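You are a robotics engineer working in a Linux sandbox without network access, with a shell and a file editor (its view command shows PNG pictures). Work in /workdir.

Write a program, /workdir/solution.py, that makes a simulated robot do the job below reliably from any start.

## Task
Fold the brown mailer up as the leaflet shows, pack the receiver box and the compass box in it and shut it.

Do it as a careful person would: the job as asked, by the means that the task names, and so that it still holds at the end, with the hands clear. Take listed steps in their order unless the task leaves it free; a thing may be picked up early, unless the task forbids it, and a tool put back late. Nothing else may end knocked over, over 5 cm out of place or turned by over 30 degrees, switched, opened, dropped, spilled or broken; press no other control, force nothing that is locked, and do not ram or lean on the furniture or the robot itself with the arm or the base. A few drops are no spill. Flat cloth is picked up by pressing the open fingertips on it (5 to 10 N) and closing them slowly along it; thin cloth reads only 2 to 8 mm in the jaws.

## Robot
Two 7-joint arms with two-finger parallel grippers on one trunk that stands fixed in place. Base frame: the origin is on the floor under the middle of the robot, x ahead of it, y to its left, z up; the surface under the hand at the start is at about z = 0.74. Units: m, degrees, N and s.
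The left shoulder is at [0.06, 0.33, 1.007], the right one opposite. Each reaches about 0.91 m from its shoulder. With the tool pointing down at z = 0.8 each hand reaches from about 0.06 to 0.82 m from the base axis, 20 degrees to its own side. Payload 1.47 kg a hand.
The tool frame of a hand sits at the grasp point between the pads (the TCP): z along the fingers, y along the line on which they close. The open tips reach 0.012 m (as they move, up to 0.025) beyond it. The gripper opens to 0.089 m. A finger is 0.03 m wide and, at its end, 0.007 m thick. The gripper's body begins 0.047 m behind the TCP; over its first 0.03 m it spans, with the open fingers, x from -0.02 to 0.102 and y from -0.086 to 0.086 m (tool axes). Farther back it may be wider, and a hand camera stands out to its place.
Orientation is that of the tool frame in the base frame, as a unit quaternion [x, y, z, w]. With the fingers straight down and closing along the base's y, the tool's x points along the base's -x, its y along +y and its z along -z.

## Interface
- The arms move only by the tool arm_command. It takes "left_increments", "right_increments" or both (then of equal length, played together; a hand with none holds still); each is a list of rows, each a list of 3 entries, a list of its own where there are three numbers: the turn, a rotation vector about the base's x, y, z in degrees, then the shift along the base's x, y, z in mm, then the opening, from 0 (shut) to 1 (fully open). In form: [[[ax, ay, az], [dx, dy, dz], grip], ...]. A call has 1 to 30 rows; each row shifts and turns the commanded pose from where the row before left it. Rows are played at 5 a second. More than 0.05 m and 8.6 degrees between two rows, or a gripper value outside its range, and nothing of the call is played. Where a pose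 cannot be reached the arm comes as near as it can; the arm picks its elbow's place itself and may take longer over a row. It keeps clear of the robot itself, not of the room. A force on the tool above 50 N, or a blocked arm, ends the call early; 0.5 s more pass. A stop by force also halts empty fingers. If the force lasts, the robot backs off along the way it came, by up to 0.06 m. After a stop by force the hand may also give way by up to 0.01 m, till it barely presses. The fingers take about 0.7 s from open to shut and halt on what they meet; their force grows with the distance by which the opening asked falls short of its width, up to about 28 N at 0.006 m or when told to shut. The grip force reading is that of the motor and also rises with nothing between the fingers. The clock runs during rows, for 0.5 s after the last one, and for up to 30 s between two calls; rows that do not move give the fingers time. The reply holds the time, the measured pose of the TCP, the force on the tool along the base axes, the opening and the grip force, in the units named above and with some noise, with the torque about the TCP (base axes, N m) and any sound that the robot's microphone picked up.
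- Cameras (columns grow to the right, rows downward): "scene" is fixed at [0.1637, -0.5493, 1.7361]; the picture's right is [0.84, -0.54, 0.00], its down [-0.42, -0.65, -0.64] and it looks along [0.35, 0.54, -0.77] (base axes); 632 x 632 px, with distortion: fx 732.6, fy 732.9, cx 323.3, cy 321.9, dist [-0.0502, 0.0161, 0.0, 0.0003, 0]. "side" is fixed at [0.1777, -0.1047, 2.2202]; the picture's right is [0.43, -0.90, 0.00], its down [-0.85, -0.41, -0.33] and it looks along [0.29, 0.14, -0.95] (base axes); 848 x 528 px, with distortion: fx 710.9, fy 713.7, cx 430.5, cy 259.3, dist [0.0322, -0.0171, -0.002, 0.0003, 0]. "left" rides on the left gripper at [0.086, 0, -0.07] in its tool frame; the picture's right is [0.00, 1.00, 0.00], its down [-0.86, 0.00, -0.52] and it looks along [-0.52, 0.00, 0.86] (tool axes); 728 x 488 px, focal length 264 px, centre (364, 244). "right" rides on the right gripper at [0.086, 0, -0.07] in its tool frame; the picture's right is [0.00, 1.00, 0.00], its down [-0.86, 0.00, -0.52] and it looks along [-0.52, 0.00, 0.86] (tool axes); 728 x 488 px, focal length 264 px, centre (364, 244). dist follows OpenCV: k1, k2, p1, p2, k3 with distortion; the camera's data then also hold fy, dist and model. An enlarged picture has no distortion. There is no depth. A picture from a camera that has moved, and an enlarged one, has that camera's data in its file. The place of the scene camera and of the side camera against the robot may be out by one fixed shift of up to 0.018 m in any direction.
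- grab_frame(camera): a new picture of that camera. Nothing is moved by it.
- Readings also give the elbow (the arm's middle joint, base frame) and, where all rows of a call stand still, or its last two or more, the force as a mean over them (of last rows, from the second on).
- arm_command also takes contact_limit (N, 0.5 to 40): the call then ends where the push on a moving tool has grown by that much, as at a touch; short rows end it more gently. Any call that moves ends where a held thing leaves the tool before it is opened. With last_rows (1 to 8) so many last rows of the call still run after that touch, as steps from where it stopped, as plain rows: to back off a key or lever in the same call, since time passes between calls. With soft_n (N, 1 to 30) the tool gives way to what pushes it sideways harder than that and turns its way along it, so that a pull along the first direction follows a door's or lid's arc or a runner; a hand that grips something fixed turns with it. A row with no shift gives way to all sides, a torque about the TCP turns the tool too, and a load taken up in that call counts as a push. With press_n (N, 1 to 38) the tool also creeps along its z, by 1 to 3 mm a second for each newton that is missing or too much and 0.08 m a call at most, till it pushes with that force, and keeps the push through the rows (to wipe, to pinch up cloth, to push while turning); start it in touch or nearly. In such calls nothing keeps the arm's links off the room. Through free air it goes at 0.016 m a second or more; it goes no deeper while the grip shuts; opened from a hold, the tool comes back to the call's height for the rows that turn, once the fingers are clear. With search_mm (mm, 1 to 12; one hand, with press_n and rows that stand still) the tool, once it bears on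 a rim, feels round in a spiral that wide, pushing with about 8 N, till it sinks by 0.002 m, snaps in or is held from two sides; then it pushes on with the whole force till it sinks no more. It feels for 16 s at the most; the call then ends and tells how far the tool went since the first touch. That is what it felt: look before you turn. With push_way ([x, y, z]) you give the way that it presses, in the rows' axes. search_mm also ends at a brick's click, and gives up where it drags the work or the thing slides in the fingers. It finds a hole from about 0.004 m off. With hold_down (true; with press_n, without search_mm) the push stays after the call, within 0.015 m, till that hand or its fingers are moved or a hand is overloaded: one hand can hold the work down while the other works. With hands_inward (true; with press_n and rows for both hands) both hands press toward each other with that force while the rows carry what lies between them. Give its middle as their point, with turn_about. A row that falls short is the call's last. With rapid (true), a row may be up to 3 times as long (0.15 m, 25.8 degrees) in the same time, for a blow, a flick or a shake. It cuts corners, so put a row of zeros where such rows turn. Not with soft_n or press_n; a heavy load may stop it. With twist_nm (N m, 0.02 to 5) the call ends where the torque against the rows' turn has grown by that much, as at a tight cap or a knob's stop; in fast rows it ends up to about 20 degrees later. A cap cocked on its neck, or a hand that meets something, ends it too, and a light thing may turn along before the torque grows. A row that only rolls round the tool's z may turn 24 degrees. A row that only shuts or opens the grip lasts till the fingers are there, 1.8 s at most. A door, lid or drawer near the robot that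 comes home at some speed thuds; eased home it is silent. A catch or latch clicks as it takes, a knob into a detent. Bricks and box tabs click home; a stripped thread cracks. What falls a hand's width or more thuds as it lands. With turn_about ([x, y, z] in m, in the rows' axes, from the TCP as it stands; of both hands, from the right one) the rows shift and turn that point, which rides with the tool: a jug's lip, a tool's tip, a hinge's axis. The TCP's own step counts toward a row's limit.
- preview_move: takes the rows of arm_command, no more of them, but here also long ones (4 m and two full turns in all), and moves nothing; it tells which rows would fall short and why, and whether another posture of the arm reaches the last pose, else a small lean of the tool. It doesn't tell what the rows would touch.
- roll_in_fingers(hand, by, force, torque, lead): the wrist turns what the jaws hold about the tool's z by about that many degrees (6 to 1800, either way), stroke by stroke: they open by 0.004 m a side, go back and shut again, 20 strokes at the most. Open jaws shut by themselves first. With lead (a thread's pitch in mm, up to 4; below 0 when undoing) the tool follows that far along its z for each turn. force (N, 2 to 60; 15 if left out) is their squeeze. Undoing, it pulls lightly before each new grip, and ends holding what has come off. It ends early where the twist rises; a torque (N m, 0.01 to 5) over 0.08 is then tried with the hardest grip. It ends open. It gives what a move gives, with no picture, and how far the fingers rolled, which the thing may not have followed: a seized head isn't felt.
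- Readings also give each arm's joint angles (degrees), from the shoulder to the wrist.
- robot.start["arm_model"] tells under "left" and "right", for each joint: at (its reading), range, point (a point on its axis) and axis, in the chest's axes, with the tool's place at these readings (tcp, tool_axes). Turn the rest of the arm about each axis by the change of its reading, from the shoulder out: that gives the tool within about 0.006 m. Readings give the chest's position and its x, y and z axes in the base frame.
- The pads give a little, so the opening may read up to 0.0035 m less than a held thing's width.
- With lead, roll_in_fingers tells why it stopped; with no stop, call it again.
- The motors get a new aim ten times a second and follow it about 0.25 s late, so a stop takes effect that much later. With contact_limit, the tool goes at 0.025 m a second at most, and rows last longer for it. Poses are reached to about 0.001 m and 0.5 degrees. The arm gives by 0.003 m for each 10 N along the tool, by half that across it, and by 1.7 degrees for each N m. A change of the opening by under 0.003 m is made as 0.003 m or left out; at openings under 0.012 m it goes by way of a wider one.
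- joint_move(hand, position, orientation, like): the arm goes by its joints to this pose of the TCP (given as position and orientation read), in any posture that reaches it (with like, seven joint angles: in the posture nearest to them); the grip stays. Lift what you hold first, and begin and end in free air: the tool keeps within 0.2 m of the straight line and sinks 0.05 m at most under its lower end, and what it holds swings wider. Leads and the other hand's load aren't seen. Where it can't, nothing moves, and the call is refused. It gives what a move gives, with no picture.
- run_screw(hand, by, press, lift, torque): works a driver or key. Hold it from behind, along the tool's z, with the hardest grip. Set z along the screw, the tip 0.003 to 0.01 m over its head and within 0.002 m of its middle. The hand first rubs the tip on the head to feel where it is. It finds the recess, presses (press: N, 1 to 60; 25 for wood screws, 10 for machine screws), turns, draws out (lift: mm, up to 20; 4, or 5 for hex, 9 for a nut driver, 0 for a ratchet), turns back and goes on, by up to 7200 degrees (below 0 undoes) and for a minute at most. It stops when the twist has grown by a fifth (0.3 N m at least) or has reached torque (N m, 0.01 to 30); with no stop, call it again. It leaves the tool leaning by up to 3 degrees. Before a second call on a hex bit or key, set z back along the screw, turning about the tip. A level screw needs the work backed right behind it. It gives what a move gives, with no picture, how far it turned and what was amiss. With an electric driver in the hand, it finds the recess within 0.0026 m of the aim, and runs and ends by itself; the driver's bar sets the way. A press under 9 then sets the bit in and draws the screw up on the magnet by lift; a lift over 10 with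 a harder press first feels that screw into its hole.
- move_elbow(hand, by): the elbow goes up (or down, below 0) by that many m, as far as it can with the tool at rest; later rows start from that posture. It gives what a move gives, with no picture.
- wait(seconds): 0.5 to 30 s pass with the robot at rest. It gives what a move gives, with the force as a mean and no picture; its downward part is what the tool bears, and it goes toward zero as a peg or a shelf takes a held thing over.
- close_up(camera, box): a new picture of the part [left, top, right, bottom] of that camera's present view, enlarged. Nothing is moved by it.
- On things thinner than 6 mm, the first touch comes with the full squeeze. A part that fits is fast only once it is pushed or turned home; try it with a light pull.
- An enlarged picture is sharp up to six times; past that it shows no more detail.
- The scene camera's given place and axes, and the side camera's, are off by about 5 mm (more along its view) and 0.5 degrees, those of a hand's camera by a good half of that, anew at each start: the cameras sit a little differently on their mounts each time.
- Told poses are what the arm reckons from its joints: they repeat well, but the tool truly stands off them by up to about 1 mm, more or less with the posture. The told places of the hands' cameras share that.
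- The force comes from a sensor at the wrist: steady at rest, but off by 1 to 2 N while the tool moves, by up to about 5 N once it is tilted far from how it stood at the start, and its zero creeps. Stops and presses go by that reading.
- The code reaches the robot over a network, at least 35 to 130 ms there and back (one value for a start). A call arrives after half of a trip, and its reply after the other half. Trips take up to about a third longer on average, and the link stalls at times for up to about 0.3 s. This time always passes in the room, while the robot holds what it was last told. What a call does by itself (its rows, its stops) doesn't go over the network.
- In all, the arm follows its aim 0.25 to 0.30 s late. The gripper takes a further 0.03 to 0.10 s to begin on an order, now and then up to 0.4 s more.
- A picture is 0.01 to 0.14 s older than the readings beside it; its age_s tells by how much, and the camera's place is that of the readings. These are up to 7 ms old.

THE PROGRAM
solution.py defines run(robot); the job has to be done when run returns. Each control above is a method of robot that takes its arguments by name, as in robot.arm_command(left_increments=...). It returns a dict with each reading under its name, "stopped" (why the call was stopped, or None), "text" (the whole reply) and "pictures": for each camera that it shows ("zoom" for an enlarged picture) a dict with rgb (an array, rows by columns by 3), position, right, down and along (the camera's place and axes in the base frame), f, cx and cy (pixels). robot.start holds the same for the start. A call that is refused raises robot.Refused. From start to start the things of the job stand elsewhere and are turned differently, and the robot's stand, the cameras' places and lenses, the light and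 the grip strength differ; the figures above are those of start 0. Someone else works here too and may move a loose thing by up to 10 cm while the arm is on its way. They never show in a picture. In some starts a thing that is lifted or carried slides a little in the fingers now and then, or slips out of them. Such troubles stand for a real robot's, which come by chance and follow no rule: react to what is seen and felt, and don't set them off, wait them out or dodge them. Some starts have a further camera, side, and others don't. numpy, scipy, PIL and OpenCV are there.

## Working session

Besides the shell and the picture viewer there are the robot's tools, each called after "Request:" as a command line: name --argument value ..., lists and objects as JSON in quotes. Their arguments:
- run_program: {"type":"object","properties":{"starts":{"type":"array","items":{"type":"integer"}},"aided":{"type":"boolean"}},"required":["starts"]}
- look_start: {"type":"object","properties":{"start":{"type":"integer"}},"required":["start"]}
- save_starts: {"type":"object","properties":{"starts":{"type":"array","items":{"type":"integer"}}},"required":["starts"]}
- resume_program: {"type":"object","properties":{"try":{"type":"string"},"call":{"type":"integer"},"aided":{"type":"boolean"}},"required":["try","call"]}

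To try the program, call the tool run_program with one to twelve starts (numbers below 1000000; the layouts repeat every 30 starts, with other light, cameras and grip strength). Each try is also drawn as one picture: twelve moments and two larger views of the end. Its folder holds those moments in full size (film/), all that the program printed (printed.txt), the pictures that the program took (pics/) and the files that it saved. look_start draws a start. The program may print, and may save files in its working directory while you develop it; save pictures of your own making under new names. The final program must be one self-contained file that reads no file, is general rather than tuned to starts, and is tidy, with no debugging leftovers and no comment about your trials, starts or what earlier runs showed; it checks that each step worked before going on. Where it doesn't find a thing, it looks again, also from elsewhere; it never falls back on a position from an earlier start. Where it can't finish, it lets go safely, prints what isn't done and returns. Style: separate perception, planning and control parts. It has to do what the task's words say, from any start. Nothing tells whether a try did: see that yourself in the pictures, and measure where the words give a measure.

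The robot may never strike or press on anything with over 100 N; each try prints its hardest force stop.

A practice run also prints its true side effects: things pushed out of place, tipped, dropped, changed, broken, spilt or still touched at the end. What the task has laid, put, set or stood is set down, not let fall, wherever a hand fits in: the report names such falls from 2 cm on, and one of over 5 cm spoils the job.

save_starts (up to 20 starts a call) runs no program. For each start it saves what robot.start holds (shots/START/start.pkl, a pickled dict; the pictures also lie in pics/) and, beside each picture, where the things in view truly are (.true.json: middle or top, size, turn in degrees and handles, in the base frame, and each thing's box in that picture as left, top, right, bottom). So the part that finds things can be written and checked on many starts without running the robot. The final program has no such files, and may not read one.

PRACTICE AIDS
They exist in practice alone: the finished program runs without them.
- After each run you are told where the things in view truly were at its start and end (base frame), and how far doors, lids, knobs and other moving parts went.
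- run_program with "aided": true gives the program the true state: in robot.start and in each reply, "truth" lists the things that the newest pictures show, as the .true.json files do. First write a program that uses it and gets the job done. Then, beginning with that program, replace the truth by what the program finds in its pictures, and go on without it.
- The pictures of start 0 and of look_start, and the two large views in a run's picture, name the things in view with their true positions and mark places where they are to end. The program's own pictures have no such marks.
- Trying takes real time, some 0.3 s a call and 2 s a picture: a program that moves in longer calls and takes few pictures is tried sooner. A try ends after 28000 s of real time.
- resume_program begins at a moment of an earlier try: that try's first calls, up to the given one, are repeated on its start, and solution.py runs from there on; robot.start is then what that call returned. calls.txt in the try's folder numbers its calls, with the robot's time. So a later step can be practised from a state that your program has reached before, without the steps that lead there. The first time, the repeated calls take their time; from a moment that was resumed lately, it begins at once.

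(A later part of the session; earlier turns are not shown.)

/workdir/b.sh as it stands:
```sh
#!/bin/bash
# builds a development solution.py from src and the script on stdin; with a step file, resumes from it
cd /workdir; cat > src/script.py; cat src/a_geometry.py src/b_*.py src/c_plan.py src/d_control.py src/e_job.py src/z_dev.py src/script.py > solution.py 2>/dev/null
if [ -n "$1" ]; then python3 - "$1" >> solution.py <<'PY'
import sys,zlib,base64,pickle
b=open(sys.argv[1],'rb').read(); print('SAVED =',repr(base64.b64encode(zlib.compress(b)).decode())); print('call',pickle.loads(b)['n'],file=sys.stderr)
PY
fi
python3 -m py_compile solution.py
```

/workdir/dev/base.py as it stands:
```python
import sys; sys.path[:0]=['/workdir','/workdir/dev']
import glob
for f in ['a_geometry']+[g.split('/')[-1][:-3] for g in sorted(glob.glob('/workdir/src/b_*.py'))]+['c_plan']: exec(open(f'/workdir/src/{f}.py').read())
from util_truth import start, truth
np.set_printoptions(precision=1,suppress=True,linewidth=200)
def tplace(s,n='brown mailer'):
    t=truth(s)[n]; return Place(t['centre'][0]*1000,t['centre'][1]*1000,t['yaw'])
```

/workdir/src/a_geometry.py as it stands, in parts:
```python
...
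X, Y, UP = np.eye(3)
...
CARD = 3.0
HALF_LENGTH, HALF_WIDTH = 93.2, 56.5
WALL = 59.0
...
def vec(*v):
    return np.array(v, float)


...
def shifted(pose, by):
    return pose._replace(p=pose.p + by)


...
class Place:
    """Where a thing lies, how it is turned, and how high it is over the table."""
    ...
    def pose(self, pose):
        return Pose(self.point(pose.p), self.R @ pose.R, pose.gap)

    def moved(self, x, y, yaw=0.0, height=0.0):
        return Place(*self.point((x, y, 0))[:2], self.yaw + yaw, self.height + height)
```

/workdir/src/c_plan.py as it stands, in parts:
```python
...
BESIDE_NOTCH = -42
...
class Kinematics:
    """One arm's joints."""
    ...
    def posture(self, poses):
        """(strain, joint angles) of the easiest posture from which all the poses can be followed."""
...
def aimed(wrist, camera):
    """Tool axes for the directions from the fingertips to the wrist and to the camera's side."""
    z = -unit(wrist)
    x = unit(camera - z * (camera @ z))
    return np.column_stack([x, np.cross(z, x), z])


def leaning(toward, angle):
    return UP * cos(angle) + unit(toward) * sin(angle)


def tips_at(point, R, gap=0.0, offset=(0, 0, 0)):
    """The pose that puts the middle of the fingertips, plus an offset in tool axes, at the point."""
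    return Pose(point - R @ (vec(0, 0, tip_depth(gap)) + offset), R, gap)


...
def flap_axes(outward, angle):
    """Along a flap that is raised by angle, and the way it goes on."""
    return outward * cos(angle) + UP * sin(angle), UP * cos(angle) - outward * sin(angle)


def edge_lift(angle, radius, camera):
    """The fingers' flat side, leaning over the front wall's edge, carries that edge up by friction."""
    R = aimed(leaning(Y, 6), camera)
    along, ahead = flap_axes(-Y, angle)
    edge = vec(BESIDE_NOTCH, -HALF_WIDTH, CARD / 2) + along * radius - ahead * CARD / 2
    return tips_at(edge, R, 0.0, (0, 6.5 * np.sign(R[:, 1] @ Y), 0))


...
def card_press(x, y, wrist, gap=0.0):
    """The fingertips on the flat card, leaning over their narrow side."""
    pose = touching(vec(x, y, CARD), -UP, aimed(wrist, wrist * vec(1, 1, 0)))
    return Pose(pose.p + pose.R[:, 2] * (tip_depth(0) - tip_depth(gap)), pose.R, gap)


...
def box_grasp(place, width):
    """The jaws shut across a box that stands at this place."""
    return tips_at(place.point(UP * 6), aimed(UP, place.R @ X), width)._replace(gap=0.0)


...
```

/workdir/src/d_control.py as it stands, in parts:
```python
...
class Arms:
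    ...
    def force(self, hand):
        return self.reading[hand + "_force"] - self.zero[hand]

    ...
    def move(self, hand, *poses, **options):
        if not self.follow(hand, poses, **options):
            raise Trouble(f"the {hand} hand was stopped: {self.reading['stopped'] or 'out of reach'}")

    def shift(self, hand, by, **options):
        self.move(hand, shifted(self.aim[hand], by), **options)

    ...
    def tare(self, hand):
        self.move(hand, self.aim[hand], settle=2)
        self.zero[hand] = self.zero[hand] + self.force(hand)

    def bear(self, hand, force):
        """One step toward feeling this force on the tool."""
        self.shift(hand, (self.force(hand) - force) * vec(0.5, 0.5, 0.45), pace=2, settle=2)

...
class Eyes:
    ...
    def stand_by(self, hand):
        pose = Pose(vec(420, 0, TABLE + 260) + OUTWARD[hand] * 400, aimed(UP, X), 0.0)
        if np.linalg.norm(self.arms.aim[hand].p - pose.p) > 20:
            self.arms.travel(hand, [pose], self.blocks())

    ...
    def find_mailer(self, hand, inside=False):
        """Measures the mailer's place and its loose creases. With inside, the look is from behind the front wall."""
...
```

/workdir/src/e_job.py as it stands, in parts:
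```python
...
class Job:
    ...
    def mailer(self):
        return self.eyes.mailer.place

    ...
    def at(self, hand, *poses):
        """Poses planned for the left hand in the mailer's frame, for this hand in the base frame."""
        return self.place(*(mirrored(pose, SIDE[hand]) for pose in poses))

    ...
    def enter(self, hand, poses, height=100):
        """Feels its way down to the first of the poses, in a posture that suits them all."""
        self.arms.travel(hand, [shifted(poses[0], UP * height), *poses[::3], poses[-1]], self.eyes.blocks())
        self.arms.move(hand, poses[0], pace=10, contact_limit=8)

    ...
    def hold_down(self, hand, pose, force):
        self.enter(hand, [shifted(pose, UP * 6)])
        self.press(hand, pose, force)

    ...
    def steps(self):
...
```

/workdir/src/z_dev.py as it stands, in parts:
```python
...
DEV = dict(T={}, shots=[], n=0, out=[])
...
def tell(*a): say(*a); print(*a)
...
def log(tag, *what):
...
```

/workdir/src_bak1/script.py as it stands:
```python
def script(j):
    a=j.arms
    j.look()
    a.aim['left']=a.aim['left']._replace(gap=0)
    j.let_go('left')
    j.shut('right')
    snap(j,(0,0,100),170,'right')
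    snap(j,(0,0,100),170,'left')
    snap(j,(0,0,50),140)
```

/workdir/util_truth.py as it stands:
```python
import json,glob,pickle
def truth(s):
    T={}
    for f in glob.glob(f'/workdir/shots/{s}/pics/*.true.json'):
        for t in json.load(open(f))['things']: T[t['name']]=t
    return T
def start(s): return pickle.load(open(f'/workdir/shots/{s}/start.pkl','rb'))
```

View /workdir/pics/m.png

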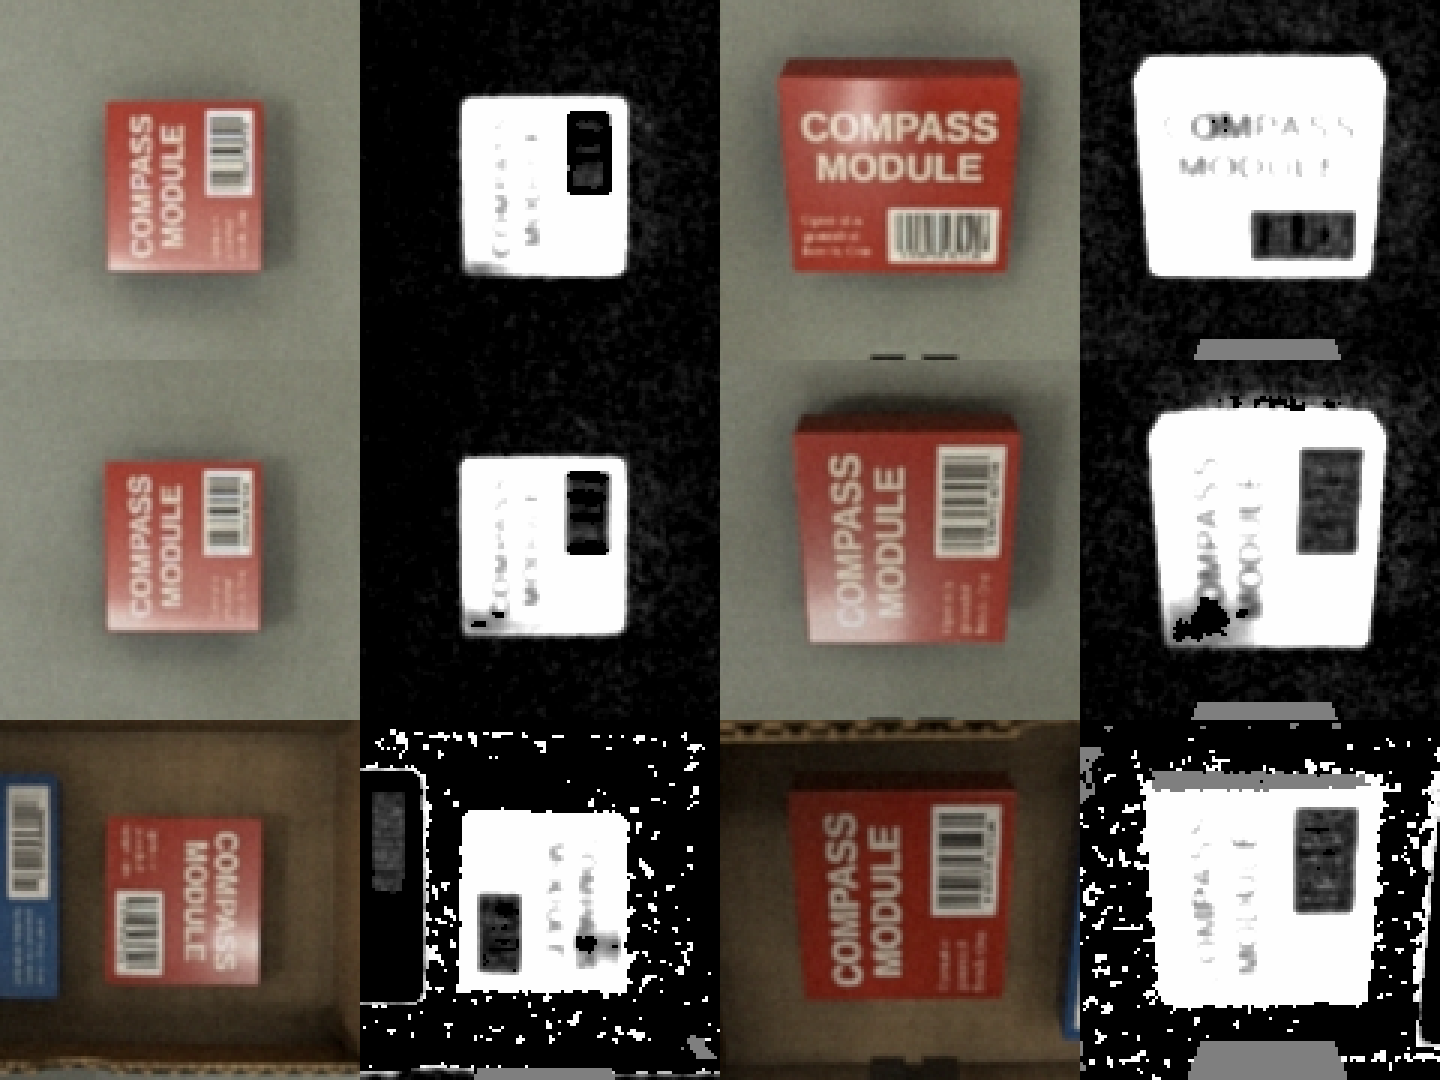

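```bash
cd /workdir && for s in 16 24; do echo "--- $s"; grep -n -B4 -A7 "slipped" runs/058_start$s/log.txt | sed 's/ | [A-Z][A-Z]*=.*//; s/ || .*//' | cut -c1-170; done; grep -l "MOVED" runs/05*/log.txt; grep -h "TROUBLE" runs/05[5-8]*/log.txt | sed 's/ |.*//' | cut -c1-120
```

```text
--- 16
--- 24
105-[483 t1081] compass | 487.6 -403.5 204.9 n32 s0.62 err [ 0.4 -0.7] 0.1
106-[486 t1086] compass | 488.0 -402.7 205.1 n33 s0.79 err [ 1.  -0.1] -0.1
107-[489 t1096] picked compass |r e[ 0.   1.  -0.2] F[-0.   0.2 -0.3] g52.1/0
108-   STOPPED [491] stopped in row 1 (right hand): the held thing left the tool; the commanded pose is now the measured one
109:[494 t1105] TROUBLE the compass box slipped out |l e[ 0.2 -0.1 -0.1] F[-0.3  0.1 -0.2] g0.0/0 |r e[0.1 0.2 0.1] F[ 0.3  0.3 -0.2] g30.0/30
110-[503 t1119] look | 510.7 -0.5 -90.2 n226 s0.95 err [ 0.5 -1.7] 0.2 right back=91 lid=-1 LW=10 RW=0
111-[508 t1126] look | 510.7 -0.4 -90.2 n217 s0.93 err [ 0.6 -1.7] 0.2 right back=91 lid=-1 LW=10 RW=0
112-[513 t1132] compass | 387.4 -165.2 279.9 n0 s0.00 err [252.7  58.9] -74.9
113-[524 t1145] compass | 488.8 -404.4 25.0 n32 s0.62 err [0.3 0.2] -0.0
114-[527 t1150] compass | 489.6 -403.3 25.1 n34 s0.81 err [-0.8 -0.4] -0.1
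115-[530 t1159] picked compass |r e[-0.8  1.6 -0. ] F[ 0.  -0.1 -0.2] g52.1/0
116-   STOPPED [535] stopped in row 20 (right hand): the force on the tool changed by as much as was asked; the commanded pose now 
runs/053_start5/log.txt
runs/055_start11/log.txt
runs/058_start10/log.txt
runs/058_start13/log.txt
TROUBLE [73] the robot refused joint_move: it found no way there; nothing moved
TROUBLE [285] the left wall's tabs did not click in
TROUBLE [37] the receiver box slipped out
TROUBLE [293] the left wall's tabs did not click in
TROUBLE [287] the left wall's tabs did not click in
[427 t982] TROUBLE the right jaws shut to 56.0 mm
[84 t166] TROUBLE the front stands at 0 degrees
[143 t282] TROUBLE the front stands at -0 degrees
[565 t1272] TROUBLE the right arm cannot reach
[600 t1339] TROUBLE the compass box does not lie in the mailer
[638 t1404] TROUBLE the right jaws shut to 0.0 mm
[669 t1467] TROUBLE the right hand was stopped: stopped in row 2 (right hand): the force on the tool passed its limit at
TROUBLE [669] gave up
[460 t1034] TROUBLE the box met something on its way down
[482 t1086] TROUBLE the mailer was not found
[498 t1116] TROUBLE the mailer was not found
[514 t1144] TROUBLE the mailer was not found
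TROUBLE [514] gave up
[20 t36] TROUBLE the blank and both boxes were not found
[40 t83] TROUBLE the blank and both boxes were not found
[494 t1105] TROUBLE the compass box slipped out
[660 t1488] TROUBLE the lid stands at 84 degrees
[699 t1583] TROUBLE the lid stands at 84 degrees
[577 t1354] TROUBLE the lid stands at 84 degrees
[616 t1452] TROUBLE the lid stands at 84 degrees
```

```bash
cd /workdir && cat > dev/c2.py <<'EOF'
exec(open('/workdir/dev/base.py').read())
K=Kinematics(start(10),'right'); M=Place(510.3,48.8,-90.6)
print(K.range)
for b in (Place(527.6,-314.5,-180.6),Place(527.2,-313.6,-180.2)):
  on=[M.moved(x,y,-90,z) for x,y,z in ((165,-15,15),(150,-15,76),(31.5,-5,76))]
  for a in (0,90,180,270):
    t=b.moved(0,0,a); way=[box_grasp(p,52) for p in (t,t.moved(0,0,0,15),*on)]
    print(a,K.posture(way),K.posture([shifted(way[0],UP*100),*way]))
EOF
python3 dev/c2.py
```

```text
[[-175.  175.]
 [-116.  118.]
 [-175.  175.]
 [  38.  181.]
 [-175.  175.]
 [ -95.  178.]
 [-175.  175.]]
0 (inf, None) (inf, None)
90 (inf, None) (inf, None)
180 (np.float64(71.76894341378784), array([  1.5,  19.3,   0.3, 129.1,  -0.2,  31.5,   2.6])) (np.float64(71.48830792980932), array([  1.7,   7.1,   0.1, 125.9,  -0. ,  47.1,   2.5]))
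270 (np.float64(58.453488675105426), array([ -1.1,  19.3,   2.9, 129.1,  -1.8,  31.6, -86.2])) (np.float64(56.07016171860595), array([  1. ,   7.1,   0.9, 125.9,  -0.1,  47.1, -87.4]))
0 (inf, None) (inf, None)
90 (inf, None) (inf, None)
180 (np.float64(70.31763900018046), array([  2.7,  19.3,  -0.7, 129.2,   0.4,  31.5,   1.9])) (np.float64(70.73699986903755), array([  2.4,   7. ,  -0.4, 125.9,   0.1,  47. ,   2.2]))
270 (np.float64(58.35685154240416), array([ -1. ,  19.3,   2.9, 129.2,  -1.8,  31.5, -86.5])) (np.float64(55.95990183218302), array([  1.1,   7. ,   0.9, 126. ,  -0.1,  47. , -87.7]))
```

```bash
cd /workdir && for s in 10 13 24; do echo "--- $s"; grep  "prise\|TROUBLE the front\|pressing" runs/058_start$s/log.txt | head -$([ $s = 10 ] && echo 36 || echo 11) | sed 's/ | off.*//; s/ g0.0\/0//g; s/  */ /g' | cut -c1-170; done
```

```text
--- 10
[54 t108] pressing |l e[ 1.8 7.2 16.1] F[-0. -1.8 29.1] | 
[63 t130] prise -7.0 0.5 |r e[ 0.1 -0.1 0.3] F[ 0.5 -0.3 2.1] |l e[ 1.8 7.3 16.1] F[ 0. -1.9 29.2] | 
[64 t131] prise -7.0 1.4 |r e[ 0.1 -0.1 1.2] F[ 1. -0.2 4.5] |l e[ 1.8 7.3 16.1] F[-0.1 -2. 29.1] | 
[66 t134] prise 1.0 1.1 |r e[ 0.1 -0.5 1.3] F[-0. -1.7 2.9] |l e[ 1.8 9.2 16.9] F[ 1.4 2.4 28.7] | 
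[68 t137] prise 6.0 1.7 |r e[ 0. -4.7 1.6] F[ 3.2 -8. 7.3] |l e[ 1. 10.2 18. ] F[ 0.6 2.9 29.8] | 
[70 t140] prise 10.3 0.7 |r e[-0.2 -8.2 0.5] F[ 2.2 -12.2 6.6] |l e[ 0.8 12.2 18.5] F[ 0.7 5.3 30.6] | 
[72 t143] prise 12.7 -0.3 |r e[ -0.1 -10.3 -0.5] F[ 1.4 -14.1 5.2] |l e[ 0.4 13.4 18.7] F[ 1.3 8.1 29.3] | 
[73 t145] prise 14.0 -0.3 |r e[ -0.3 -11.3 -3. ] F[ -1.3 -14.8 -0.3] |l e[ 0.4 13.4 18.7] F[ 1.6 8.2 29.3] | FW=5
[74 t147] prise 14.8 -0.3 |r e[ 0.5 0. -0.2] F[ 0.2 -0.4 -0.1] |l e[ 0.4 13.4 18.7] F[ 1.3 7.3 29.7] | 
[75 t149] prise 18.8 -0.3 |r e[ 0.1 -0. -0.2] F[ 0.1 -0.1 -0.3] |l e[ 0.4 13.3 18.7] F[ 1.3 7.1 29.7] | 
[76 t152] prise 22.8 -0.3 |r e[-0. -0.3 -0.3] F[-0.2 -0.2 -0.1] |l e[ 0.4 13.3 18.7] F[ 1.3 7. 29.8] | 
[84 t166] TROUBLE the front stands at 0 degrees |l e[-0.2 9.7 16.1] F[-0.2 3.4 26.5] |r e[ 0.2 -0.3 0.6] F[-0.5 -0.4 -0.1] | 
[113 t223] pressing |l e[ 2.2 6.9 15.1] F[ 1.4 1.3 25.7] | 
[122 t244] prise -7.0 0.5 |r e[0.1 0.5 0.5] F[ 0.7 -0. 3.1] |l e[ 2.2 6.9 15.1] F[ 0.9 1.1 25.8] | 
[123 t245] prise -7.0 0.9 |r e[0.1 0.5 0.9] F[ 1.9 -0.5 5. ] |l e[ 2.2 6.9 15.1] F[ 0.9 1.1 25.8] | 
[125 t248] prise 1.0 0.5 |r e[ 0.1 -0.2 0.4] F[-0.7 -2.2 2.9] |l e[ 1.8 7.4 17.4] F[-0.7 -0.6 31.9] | 
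[127 t251] prise 5.9 0.9 |r e[ 0.2 -4.5 0.7] F[ 1. -7.5 5.4] |l e[ 2.1 9.9 17. ] F[ 2. 4.3 27.4] | 
[129 t254] prise 10.5 0.2 |r e[ 0.1 -8.4 0. ] F[ 1.3 -12.7 6.5] |l e[ 1.1 11.1 18.5] F[ 0.3 5.2 30.9] | 
[131 t257] prise 12.8 -0.8 |r e[ 0.1 -10.3 -1. ] F[ 0.7 -15. 5.2] |l e[ 1. 12.4 18.5] F[ 1.2 7.6 29. ] | 
[132 t259] prise 13.4 -0.8 |r e[ 0.1 -10.7 -3.8] F[ -0.9 -14.6 -0.1] |l e[ 0.9 12.3 18.5] F[ 1.1 7.8 29.2] | FW=5
[133 t261] prise 14.4 -0.8 |r e[ 0.1 -12. -3.6] F[ -0.7 -16.1 0.2] |l e[ 1. 12.5 18.5] F[ 1.4 8.2 29. ] | FW=14
[134 t263] prise 14.3 -0.8 |r e[ 0.1 0.1 -0.8] F[-0.1 -0.2 -0.1] |l e[ 1. 12.5 18.5] F[ 1. 7.2 29.4] | 
[135 t266] prise 18.3 -0.8 |r e[ 0.4 -0.1 -0.4] F[ 0.2 -0.1 0. ] |l e[ 0.9 12.3 18.5] F[ 0.9 7.1 29.7] | 
[143 t282] TROUBLE the front stands at -0 degrees |l e[ 0.4 8.8 16. ] F[-0.7 3.3 27.1] |r e[ 0.2 0.5 -0.3] F[-0.2 -0.4 0. ] | 
[172 t340] pressing |l e[ 1.9 6.2 15.7] F[-0.7 -0.8 29.1] | 
[181 t361] prise -7.0 0.5 |r e[ 0.4 -0.1 0.3] F[1.1 0.1 1. ] |l e[ 1.9 6.2 15.7] F[-0.7 -0.6 29.2] | 
[182 t362] prise -7.0 1.9 |r e[ 0.3 -0.2 1.7] F[1.9 0.3 3.6] |l e[ 1.9 6.2 15.7] F[-0.8 -0.7 29.3] | 
[184 t366] prise 1.3 2.2 |r e[-1.2 -1.9 2.1] F[ 0.8 -3.7 6.2] |l e[ 2.2 7.8 16.4] F[ 0.5 1.3 28. ] | 
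[186 t368] prise 5.4 1.2 |r e[-0.9 -4.2 1.1] F[ 1. -6.3 5.4] |l e[ 2. 9.3 17.8] F[ 0.1 3. 30.4] | 
[188 t371] prise 10.4 0.4 |r e[-0.9 -8.4 0.2] F[ 1.7 -11.3 5.6] |l e[ 1.9 11.3 18.1] F[ 1. 5.5 29. ] | 
[190 t374] prise 13.5 -0.3 |r e[ -1. -11.1 -0.5] F[ 1.4 -14. 4.3] |l e[ 1.3 12.2 18.6] F[ 0.9 8.4 29.6] | 
[191 t376] prise 14.8 -0.3 |r e[ -0.7 -12.1 -3.3] F[ -0.9 -14.4 -0.2] |l e[ 1.3 12.2 18.6] F[ 1. 8.4 29.8] | FW=5
[192 t378] prise 15.9 -0.3 |r e[ -0.8 -13.8 -3.7] F[ 0.6 -17.5 0.1] |l e[ 1.3 12.3 18.6] F[ 0.9 8.6 29.5] | FW=13
[193 t380] prise 14.9 -0.3 |r e[ -1.1 -13.5 -2.7] F[ 0.7 -16.9 2.7] |l e[ 1.3 12.3 18.6] F[ 1.1 8.7 29.3] | FW=24
[194 t383] prise 14.3 -0.3 |r e[ -1.2 -11.8 2. ] F[ 3.8 -17.2 10. ] |l e[ 1.2 12.4 18.6] F[ 0.8 9.1 28.9] | FW=42
[252 t529] pressing |r e[-2.7 4.1 11.7] F[ 0.5 -1.3 17. ] | BW=12 FW=83 LLW=14 lid=6
--- 13
[60 t114] pressing |l e[ 7.2 -0.7 16.1] F[-0.7 0.5 28.5] | 
[67 t129] prise -7.0 0.5 |r e[0.9 0.3 0.3] F[0.3 0.3 0.4] |l e[ 7.2 -0.7 16.1] F[-0.5 0.4 28.6] | 
[68 t130] prise -7.0 2.0 |r e[0.8 0.3 1.8] F[-0.2 -1.1 3.4] |l e[ 7.2 -0.7 16.1] F[-0.5 0.5 28.5] | 
[70 t133] prise 0.5 2.2 |r e[ 1.5 -1. 2. ] F[ 0.6 -2.7 4.5] |l e[ 7.4 0.2 17.1] F[-1.6 1.8 30.8] | 
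[72 t136] prise 5.2 2.0 |r e[ 1.7 -3.9 1.9] F[-0.9 -8.8 7.8] |l e[ 8.2 1.6 17.2] F[ 0.1 3.2 29.9] | 
[74 t139] prise 8.9 1.0 |r e[ 1.9 -6.9 0.8] F[ -2.4 -13.9 9.2] |l e[ 8. 3.5 17.7] F[-1.1 5.7 32.4] | 
[76 t141] prise 10.3 -0.0 |r e[ 1.9 -8.1 -0.2] F[ -2.3 -15.4 8.6] |l e[ 8.6 4.5 17.1] F[ 1.2 7.1 29.6] | 
[77 t143] prise 10.7 -0.0 |r e[ 1.8 -8.6 -4.6] F[ 0.1 -11.9 -0.7] |l e[ 8.6 4.5 17.1] F[ 0.8 7.1 29.9] | FW=4
[78 t145] prise 13.5 -0.0 |r e[ 1.7 -11.9 -5.5] F[ 0.7 -16.6 -0.2] |l e[ 8.6 4.6 17.1] F[ 1. 7.4 29.8] | FW=12
[79 t147] prise 13.1 -0.0 |r e[ 1.9 -12.1 -4. ] F[ -0.5 -18.9 3.6] |l e[ 8.6 4.7 17.1] F[ 1.1 7.4 29.7] | FW=23
[80 t150] prise 11.1 -0.0 |r e[ 2. -8.4 1.3] F[ -2.3 -17.6 11.2] |l e[ 8.6 4.9 17. ] F[ 1.1 7.6 29.5] | FW=44
--- 24
[94 t195] pressing |l e[ 0.7 -7.9 20. ] F[ 0.3 1.6 26.2] | 
[101 t209] prise -7.0 0.5 |r e[ 0.4 -0.2 0.6] F[0.1 0.3 0.5] |l e[ 0.7 -7.9 20. ] F[ 0.1 1.3 26.4] | 
[102 t210] prise -7.0 2.0 |r e[ 0.4 -0.2 2. ] F[-1.2 0.5 3.8] |l e[ 0.7 -7.9 20. ] F[ 0.2 1.2 26.3] | 
[104 t213] prise 1.2 2.3 |r e[ 0.3 -0.8 2.1] F[-0.7 -1.7 4. ] |l e[ 0.5 -7.4 22.1] F[-0.5 6. 32.3] | 
[106 t216] prise 6.2 2.3 |r e[ 0.3 -5.2 2.2] F[-0.1 -7. 2.9] |l e[ 0.8 -8. 21.6] F[-0.1 3.4 29.7] | 
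[108 t219] prise 11.0 3.0 |r e[ 0.3 -8.8 3. ] F[ 1.4 -14.1 2.9] |l e[ 0.8 -6.1 22.1] F[-0.9 8.6 33.7] | 
[110 t221] prise 12.4 3.6 |r e[ 0.2 -10. 3.6] F[ 1.4 -15. 2.2] |l e[ 1.2 -6.4 20.9] F[-0.8 8. 32. ] | 
[111 t223] prise 13.1 3.6 |r e[ 0.3 -10.4 2.1] F[ 2.3 -17.1 0.3] |l e[ 1.3 -6.3 20.9] F[-0.7 8.3 32.2] | FW=6
[112 t225] prise 12.3 3.6 |r e[ -0.1 -10. 1.5] F[ 1.1 -16.1 0.3] |l e[ 1.3 -6.3 20.9] F[-0.6 8.3 32.6] | FW=15
[113 t227] prise 12.2 3.6 |r e[ 0. -10. 3.5] F[ 1.1 -16.1 3.6] |l e[ 1.2 -6.2 20.9] F[-0.9 8.4 32.3] | FW=28
[114 t230] prise 12.2 3.6 |r e[-0.2 -9.5 6.2] F[ -1.5 -14.9 9.1] |l e[ 1.2 -6.2 20.9] F[-0.5 8.2 32.2] | FW=44
```

```bash
cd /workdir && ./b.sh runs/058_start10/step03.pkl <<'EOF'
def script(j, first):
    arms, eyes = j.arms, j.eyes
    press = card_press(BESIDE_NOTCH, 10, vec(-0.55, 0.4, 1))
    holder, hand = "left", "right"
    eyes.stand_by(hand); eyes.find_mailer(holder)
    j.hold_down(holder, *j.at(holder, press), 30)
    eyes.find_mailer(hand)
    back = j.mailer.R @ Y
    camera = min((X, -X), key=lambda c: arms.model[hand].posture(j.at(holder, edge_lift(0, WALL, c)))[0])
    def lift(angle, radius, lean0, follow):
        R = aimed(leaning(Y, lean0 + follow * min(angle, 20)), camera)
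        along, ahead = flap_axes(-Y, angle)
        edge = vec(BESIDE_NOTCH, -HALF_WIDTH, CARD / 2) + along * radius - ahead * CARD / 2
        return tips_at(edge, R, 0.0, (0, 6.5 * np.sign(R[:, 1] @ Y), 0))
    started = False
    for lean0, follow, push in ((6, 0, 16), (6, 1, 16), (6, 0, 16), (6, 1, 16), (6, .5, 16), (12, 0, 16), (0, 0, 16), (6, 0, 11), (6, 1, 11), (6, 0, 21), (6, 1, 21)):
        start, = j.at(holder, lift(0, WALL + 8, lean0, follow))
        if not started: j.enter(hand, [shifted(start, UP * 10)])
        else: arms.move(hand, shifted(start, UP * 10), pace=8)
        started = True
        arms.tare(hand)
        squeeze, sink = -7.0, -1.0
        out = []
        def go(*angles):
            arms.move(hand, *j.at(holder, *(shifted(lift(a, WALL - squeeze, lean0, follow), -UP * sink) for a in angles)), pace=3, settle=2)
            f = arms.force(hand) @ j.mailer.R
            out.append(f"{f[1]:.0f}/{f[2]:.1f}({DEV['T']['front wall']['now']:.0f})")
        for level in (0, 0, 0.3 * push, 0.6 * push, 0.9 * push, push):
            if level:
                arms.bear(holder, UP * 31 + back * level / 2)
                squeeze = max(squeeze, -2) + min(5, (level + arms.force(hand) @ back) / 1.5)
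            sink += np.clip((4 - arms.force(hand)[2]) / 2.2, -1, 1.5)
            go(0)
        out = out[-1:]
        for a0, a1 in ((0, 10), (10, 22), (22, 28), (28, 28), (28, 28), (28, 28)):
            squeeze += np.clip((push + arms.force(hand) @ back) / 1.5, -2, 4)
            go(*steps(a0, a1, 3))
            if arms.force(hand) @ back > -4: break
        tell(lean0, follow, push, *out)
        if arms.force(hand) @ back < -4: go(*steps(28, 4, 3))
        arms.shift(hand, -back * 25, pace=5)
        arms.bear(holder, UP * 28)
        log('after', hand, holder)
EOF
```

```text
call 41
```

Request:
resume_program --try "runs/058_start10" --call 41 --aided true

```text
start 10: the program ran to its end; ended at 478 s after 244 calls; force stops 0; side effects: dx mailer is still touched; picture: runs/059_start10/film.png
truly, at the start (base frame, m): brown mailer middle [0.451, -0.001, 0.741], turned -102.0 degrees; receiver box middle [0.549, 0.267, 0.748], turned 141.0 degrees; brown mailer inside top [0.455, -0.002, 0.743], turned -102.0 degrees; compass box middle [0.529, -0.313, 0.748], turned 0.0 degrees; brown mailer left outer wall middle [0.477, 0.119, 0.741], turned to -0.0 degrees (shut 90.0, open 0.0); brown mailer left wall top middle [0.484, 0.151, 0.741], turned to 0.0 degrees (shut 90.0, open 0.0); brown mailer left front ear middle [0.393, 0.129, 0.741], turned to -0.0 degrees (shut 90.0, open 0.0); brown mailer left inner wall middle [0.491, 0.183, 0.741], turned to 0.0 degrees (shut 90.0, open 0.0); brown mailer left back ear middle [0.558, 0.093, 0.741], turned to 0.0 degrees (shut 90.0, open 0.0); brown mailer front wall middle [0.367, 0.017, 0.741], turned to 0.0 degrees (shut 90.0, open 0.0); brown mailer right inner wall middle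 [0.41, -0.185, 0.741], turned to 0.0 degrees (shut 90.0, open 0.0); brown mailer right wall top middle [0.417, -0.153, 0.741], turned to 0.0 degrees (shut 90.0, open 0.0); brown mailer back wall middle [0.535, -0.019, 0.741], turned to -0.0 degrees (shut 90.0, open 0.0); brown mailer right outer wall middle [0.424, -0.121, 0.741], turned to -0.0 degrees (shut 90.0, open 0.0); brown mailer left lid wing middle [0.64, 0.064, 0.741], turned to 0.0 degrees (shut 90.0, open 0.0); brown mailer right back ear middle [0.509, -0.131, 0.741], turned to 0.0 degrees (shut 90.0, open 0.0)
truly, at the end (base frame, m): brown mailer middle [0.454, 0.002, 0.741], turned -104.0 degrees; receiver box middle [0.661, 0.397, 0.748], turned 141.0 degrees; brown mailer inside top [0.458, 0.001, 0.743], turned -104.0 degrees; compass box middle [0.529, -0.313, 0.748], turned 0.0 degrees; brown mailer front wall middle [0.378, 0.02, 0.761], turned to 42.0 degrees (shut 90.0, open 0.0); brown mailer left outer wall middle [0.483, 0.121, 0.742], turned to 0.2 degrees (shut 90.0, open 0.0); brown mailer left front ear middle [0.406, 0.131, 0.76], turned to -0.0 degrees (shut 90.0, open 0.0); brown mailer back wall middle [0.538, -0.019, 0.742], turned to 0.0 degrees (shut 90.0, open 0.0); brown mailer left back ear middle [0.564, 0.093, 0.742], turned to 0.1 degrees (shut 90.0, open 0.0); brown mailer left wall top middle [0.491, 0.153, 0.742], turned to -0.0 degrees (shut 90.0, open 0.0); brown mailer left inner wall middle [0.499, 0.184, 0.742], turned to -0.0 degrees (shut 90.0, open 0.0); brown mailer right front ear middle [0.352, -0.092, 0.76], turned to -0.0 degrees (shut 90.0, open 0.0); brown mailer right outer wall middle [0.425, -0.118, 0.742], turned to 0.0 degrees (shut 90.0, open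 0.0); brown mailer lid middle [0.62, -0.039, 0.742], turned to -0.0 degrees (shut 90.0, open 0.0); brown mailer left lid wing middle [0.645, 0.062, 0.742], turned to 0.0 degrees (shut 90.0, open 0.0); brown mailer right back ear middle [0.51, -0.13, 0.742], turned to 0.0 degrees (shut 90.0, open 0.0)
truly, parts that move: brown mailer left outer wall turns from 90 (shut) to 0 (open) degrees: -0 at the start, -0 to 0.2 on the way, 0.2 at the end; brown mailer left wall top turns from 90 (shut) to 0 (open) degrees: 0 at the start, 0 to 0 on the way, -0 at the end; brown mailer left front ear turns from 90 (shut) to 0 (open) degrees: -0 at the start, -0 to -0 on the way, -0 at the end; brown mailer left inner wall turns from 90 (shut) to 0 (open) degrees: 0 at the start, 0 to 0 on the way, -0 at the end; brown mailer left back ear turns from 90 (shut) to 0 (open) degrees: 0 at the start, 0 to 0.1 on the way, 0.1 at the end; brown mailer front wall turns from 90 (shut) to 0 (open) degrees: 0 at the start, 0 to 77.4 on the way, 42 at the end; brown mailer right inner wall turns from 90 (shut) to 0 (open) degrees: 0 at the start, 0 to 0 on the way, 0 at the end; brown mailer right wall top turns from 90 (shut) to 0 (open) degrees: 0 at the start, 0 to 0 on the way, 0 at the end
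6 0 16 -15/4.9(0) -14/-0.5(4) -16/-0.3(14) -16/1.0(18) -16/1.3(19) -17/1.5(19) -15/1.6(20)
6 1 16 -15/4.8(5) -15/3.0(12) -16/3.1(20) -16/4.3(26) -16/4.6(26) -16/4.3(26) -16/4.6(26)
6 0 16 -16/5.0(8) -14/1.8(16) -15/2.8(27) -15/4.5(32) -16/5.5(32) -16/5.6(32) -16/5.4(32)
6 1 16 -15/4.5(12) -15/3.0(20) -17/4.9(28) -15/5.2(35) -16/6.4(35) -16/6.2(35) -16/6.3(35)
6 0.5 16 -15/4.9(15) -14/4.7(24) -15/5.2(34) -15/6.6(39) -15/7.4(40) -15/7.2(40) -16/8.6(40)
12 0 16 -16/5.5(19) -11/3.7(29) -11/4.5(41) -13/7.5(46) -16/11.2(46) -16/11.4(46) -16/11.3(46)
0 0 16 -16/6.8(24) -10/3.7(32) -10/4.8(42) -9/4.9(51) -7/3.5(58) -6/3.1(62) -7/6.7(66)
6 0 11 -10/6.0(34) -4/2.3(43)
6 1 11 -11/7.6(34) -11/8.4(42) -11/11.2(54) -7/5.1(58) -11/11.1(59) -11/11.1(59) -10/10.9(59)
6 0 21 -16/11.2(37) -6/4.6(52) -4/1.8(61) -5/4.0(65) -8/10.4(68) -10/16.5(72) -9/22.4(77)
6 1 21 -11/9.9(46) -14/19.2(59) -14/27.2(74) -19/27.0(75) -20/30.3(76) -21/30.6(76) -21/30.2(76)
real 800 s, cpu 5
```

```bash
cd /workdir && cat > dev/prise_exp.py <<'EOF'
def script(j, first):
    arms, eyes = j.arms, j.eyes
    press = card_press(BESIDE_NOTCH, 10, vec(-0.55, 0.4, 1))
    holder, hand = "left", "right"
    eyes.stand_by(hand); eyes.find_mailer(holder)
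    j.hold_down(holder, *j.at(holder, press), 30)
    eyes.find_mailer(hand)
    back = j.mailer.R @ Y
    camera = min((X, -X), key=lambda c: arms.model[hand].posture(j.at(holder, edge_lift(0, WALL, c)))[0])
    def lift(angle, radius, lean0, follow):
        R = aimed(leaning(Y, lean0 + follow * min(angle, 20)), camera)
        along, ahead = flap_axes(-Y, angle)
        edge = vec(BESIDE_NOTCH, -HALF_WIDTH, CARD / 2) + along * radius - ahead * CARD / 2
        return tips_at(edge, R, 0.0, (0, 6.5 * np.sign(R[:, 1] @ Y), 0))
    started = False
    for h, (lean0, follow, push, fast) in TRIALS:
        start, = j.at(holder, lift(0, WALL + 8, lean0, follow))
        if not started: j.enter(hand, [shifted(start, UP * 10)])
        else: arms.move(hand, shifted(start, UP * 10), pace=8)
        started = True
        arms.tare(hand)
        squeeze, sink = -7.0, 0.0
        out = []
        def go(*angles):
            arms.move(hand, *j.at(holder, *(shifted(lift(a, WALL - squeeze, lean0, follow), -UP * sink) for a in angles)), pace=3, settle=2)
            f = arms.force(hand) @ j.mailer.R
            out.append(f"{f[1]:.0f}/{f[2]:.1f}({DEV['T']['front wall']['now']:.0f})")
        for i in range(2):
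            sink += np.clip((4 - arms.force(hand)[2]) / 2.2, -1, 1.5); go(0)
        floor = (arms.pose(hand).p - j.at(holder, lift(0, WALL + 7, lean0, follow))[0].p)[2]
        sink = -floor - h
        for level in (0.3 * push, 0.6 * push, 0.9 * push, push):
            arms.bear(holder, UP * 31 + back * level / 2)
            squeeze = max(squeeze, -2) + min(5, (level + arms.force(hand) @ back) / 1.5)
            go(0)
            if level > 5 and arms.force(hand) @ back > -1: break
        out = [out[1], f'{floor:.1f}', out[-1]]
        for a0, a1 in ((0, 10), (10, 22), (22, 30)) if not fast else ((0, 30),):
            if arms.force(hand) @ back > -4: break
            squeeze += np.clip((push + arms.force(hand) @ back) / 1.5, -2, 4)
            go(*steps(a0, a1, 3 + 3 * fast))
        tell(h, '|', lean0, follow, push, fast, *out)
        if arms.force(hand) @ back < -4: return
        arms.shift(hand, -back * 25 + UP * 8, pace=5)
        arms.bear(holder, UP * 28)
EOF
(cat dev/prise_exp.py; echo "TRIALS = list(product((1.8, 1.2, 0.6, 0), ((6,0,16,0),(6,1,16,0),(2,0.6,16,0),(6,0,16,1),(6,0,10,0),(12,0,16,0))))") | ./b.sh runs/058_start10/step03.pkl
```

```text
call 41
```

Request:
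resume_program --try "runs/058_start10" --call 41 --aided true

```text
start 10: the program ran to its end; ended at 274 s after 121 calls; force stops 0; side effects: dx mailer is still touched; dx mailer front is still touched; picture: runs/060_start10/film.png
truly, at the start (base frame, m): brown mailer middle [0.451, -0.001, 0.741], turned -102.0 degrees; receiver box middle [0.549, 0.267, 0.748], turned 141.0 degrees; brown mailer inside top [0.455, -0.002, 0.743], turned -102.0 degrees; compass box middle [0.529, -0.313, 0.748], turned 0.0 degrees; brown mailer left outer wall middle [0.477, 0.119, 0.741], turned to -0.0 degrees (shut 90.0, open 0.0); brown mailer left wall top middle [0.484, 0.151, 0.741], turned to 0.0 degrees (shut 90.0, open 0.0); brown mailer left front ear middle [0.393, 0.129, 0.741], turned to -0.0 degrees (shut 90.0, open 0.0); brown mailer left inner wall middle [0.491, 0.183, 0.741], turned to 0.0 degrees (shut 90.0, open 0.0); brown mailer left back ear middle [0.558, 0.093, 0.741], turned to 0.0 degrees (shut 90.0, open 0.0); brown mailer front wall middle [0.367, 0.017, 0.741], turned to 0.0 degrees (shut 90.0, open 0.0); brown mailer right inner wall middle [0.41, -0.185, 0.741], turned to 0.0 degrees (shut 90.0, open 0.0); brown mailer right wall top middle [0.417, -0.153, 0.741], turned to 0.0 degrees (shut 90.0, open 0.0); brown mailer back wall middle [0.535, -0.019, 0.741], turned to -0.0 degrees (shut 90.0, open 0.0); brown mailer right outer wall middle [0.424, -0.121, 0.741], turned to -0.0 degrees (shut 90.0, open 0.0); brown mailer left lid wing middle [0.64, 0.064, 0.741], turned to 0.0 degrees (shut 90.0, open 0.0); brown mailer right back ear middle [0.509, -0.131, 0.741], turned to 0.0 degrees (shut 90.0, open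 0.0)
truly, at the end (base frame, m): brown mailer middle [0.451, -0.001, 0.741], turned -102.0 degrees; receiver box middle [0.661, 0.397, 0.748], turned 141.0 degrees; brown mailer inside top [0.454, -0.002, 0.743], turned -102.0 degrees; compass box middle [0.529, -0.313, 0.748], turned 0.0 degrees; brown mailer front wall middle [0.368, 0.017, 0.75], turned to 17.9 degrees (shut 90.0, open 0.0); brown mailer left outer wall middle [0.477, 0.119, 0.742], turned to 0.1 degrees (shut 90.0, open 0.0); brown mailer left front ear middle [0.394, 0.129, 0.75], turned to 0.1 degrees (shut 90.0, open 0.0); brown mailer back wall middle [0.535, -0.019, 0.741], turned to 0.0 degrees (shut 90.0, open 0.0); brown mailer left back ear middle [0.558, 0.093, 0.742], turned to 0.0 degrees (shut 90.0, open 0.0); brown mailer left wall top middle [0.484, 0.152, 0.742], turned to -0.0 degrees (shut 90.0, open 0.0); brown mailer left inner wall middle [0.491, 0.183, 0.742], turned to -0.0 degrees (shut 90.0, open 0.0); brown mailer right front ear middle [0.345, -0.095, 0.75], turned to 0.0 degrees (shut 90.0, open 0.0); brown mailer right outer wall middle [0.424, -0.121, 0.742], turned to 0.0 degrees (shut 90.0, open 0.0); brown mailer lid middle [0.617, -0.037, 0.742], turned to -0.0 degrees (shut 90.0, open 0.0); brown mailer left lid wing middle [0.64, 0.064, 0.741], turned to 0.0 degrees (shut 90.0, open 0.0); brown mailer right back ear middle [0.509, -0.131, 0.742], turned to 0.0 degrees (shut 90.0, open 0.0)
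truly, parts that move: brown mailer left outer wall turns from 90 (shut) to 0 (open) degrees: -0 at the start, -0 to 0.1 on the way, 0.1 at the end; brown mailer left wall top turns from 90 (shut) to 0 (open) degrees: 0 at the start, 0 to 0 on the way, -0 at the end; brown mailer left front ear turns from 90 (shut) to 0 (open) degrees: -0 at the start, -0 to 0.1 on the way, 0.1 at the end; brown mailer left inner wall turns from 90 (shut) to 0 (open) degrees: 0 at the start, 0 to 0 on the way, -0 at the end; brown mailer left back ear turns from 90 (shut) to 0 (open) degrees: 0 at the start, 0 to 0 on the way, 0 at the end; brown mailer front wall turns from 90 (shut) to 0 (open) degrees: 0 at the start, 0 to 17.9 on the way, 17.9 at the end; brown mailer right inner wall turns from 90 (shut) to 0 (open) degrees: 0 at the start, 0 to 0 on the way, 0 at the end; brown mailer right wall top turns from 90 (shut) to 0 (open) degrees: 0 at the start, 0 to 0 on the way, 0 at the end
1.8 | 6 0 16 0 -1/5.0(0) -0.1 -2/2.8(0)
1.8 | 6 1 16 0 -1/4.6(0) -0.1 -2/3.3(0)
1.8 | 2 0.6 16 0 -0/5.0(0) -0.1 -15/5.5(0) 0/-0.1(0)
1.8 | 6 0 16 1 -1/4.3(0) -0.2 -3/4.2(0)
1.8 | 6 0 10 0 -1/4.6(0) 0.1 -3/4.6(0)
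1.8 | 12 0 16 0 -2/7.6(0) -0.6 -14/4.4(0) -15/-0.1(4) -0/-0.1(0)
1.2 | 6 0 16 0 -1/6.8(0) -0.2 -15/6.7(0) -14/-0.3(4) -17/0.0(12) -17/1.3(18)
real 366 s, cpu 4
```

```bash
cd /workdir && for d in runs/0[3-5]*; do n=$(ls $d/pics/*.png 2>/dev/null | wc -l); echo -n "$(basename $d):$n "; done; echo; ls dev; du -sh runs; df -h /workdir | tail -1
```

```text
030_start26:9 031_start26:0 032_start26:4 033_start26:7 034_start26:0 035_start5:8 036_start5:4 037_start5:0 038_start5:0 039_start5:1 040_start5:1 041_start5:1 042_start5:1 043_start5:1 044_start5:1 045_start5:5 046_start5:5 047_start5:2 048_start5:3 049_start5:3 050_start5:4 051_start1:10 051_start10:10 051_start28:10 052_start1:13 053_start1:15 053_start11:15 053_start5:22 054_start11:4 055_start1:13 055_start11:25 055_start16:12 055_start5:29 056_start11:1 057_start11:28 058_start1:51 058_start10:71 058_start13:53 058_start16:54 058_start24:76 058_start28:55 059_start10:3 
base.py
c1.py
c2.py
e1.py
grid.py
k1.py
k2.py
kin.py
l1.py
l2.py
l3.py
l4.py
lg.sh
lib0.py
m.py
mont.py
ov.py
p1.py
p2.py
pics.py
prise_exp.py
sub.py
t1.py
topv.py
703M	runs
/dev/vda        252G  2.3G   79G   3% /
```

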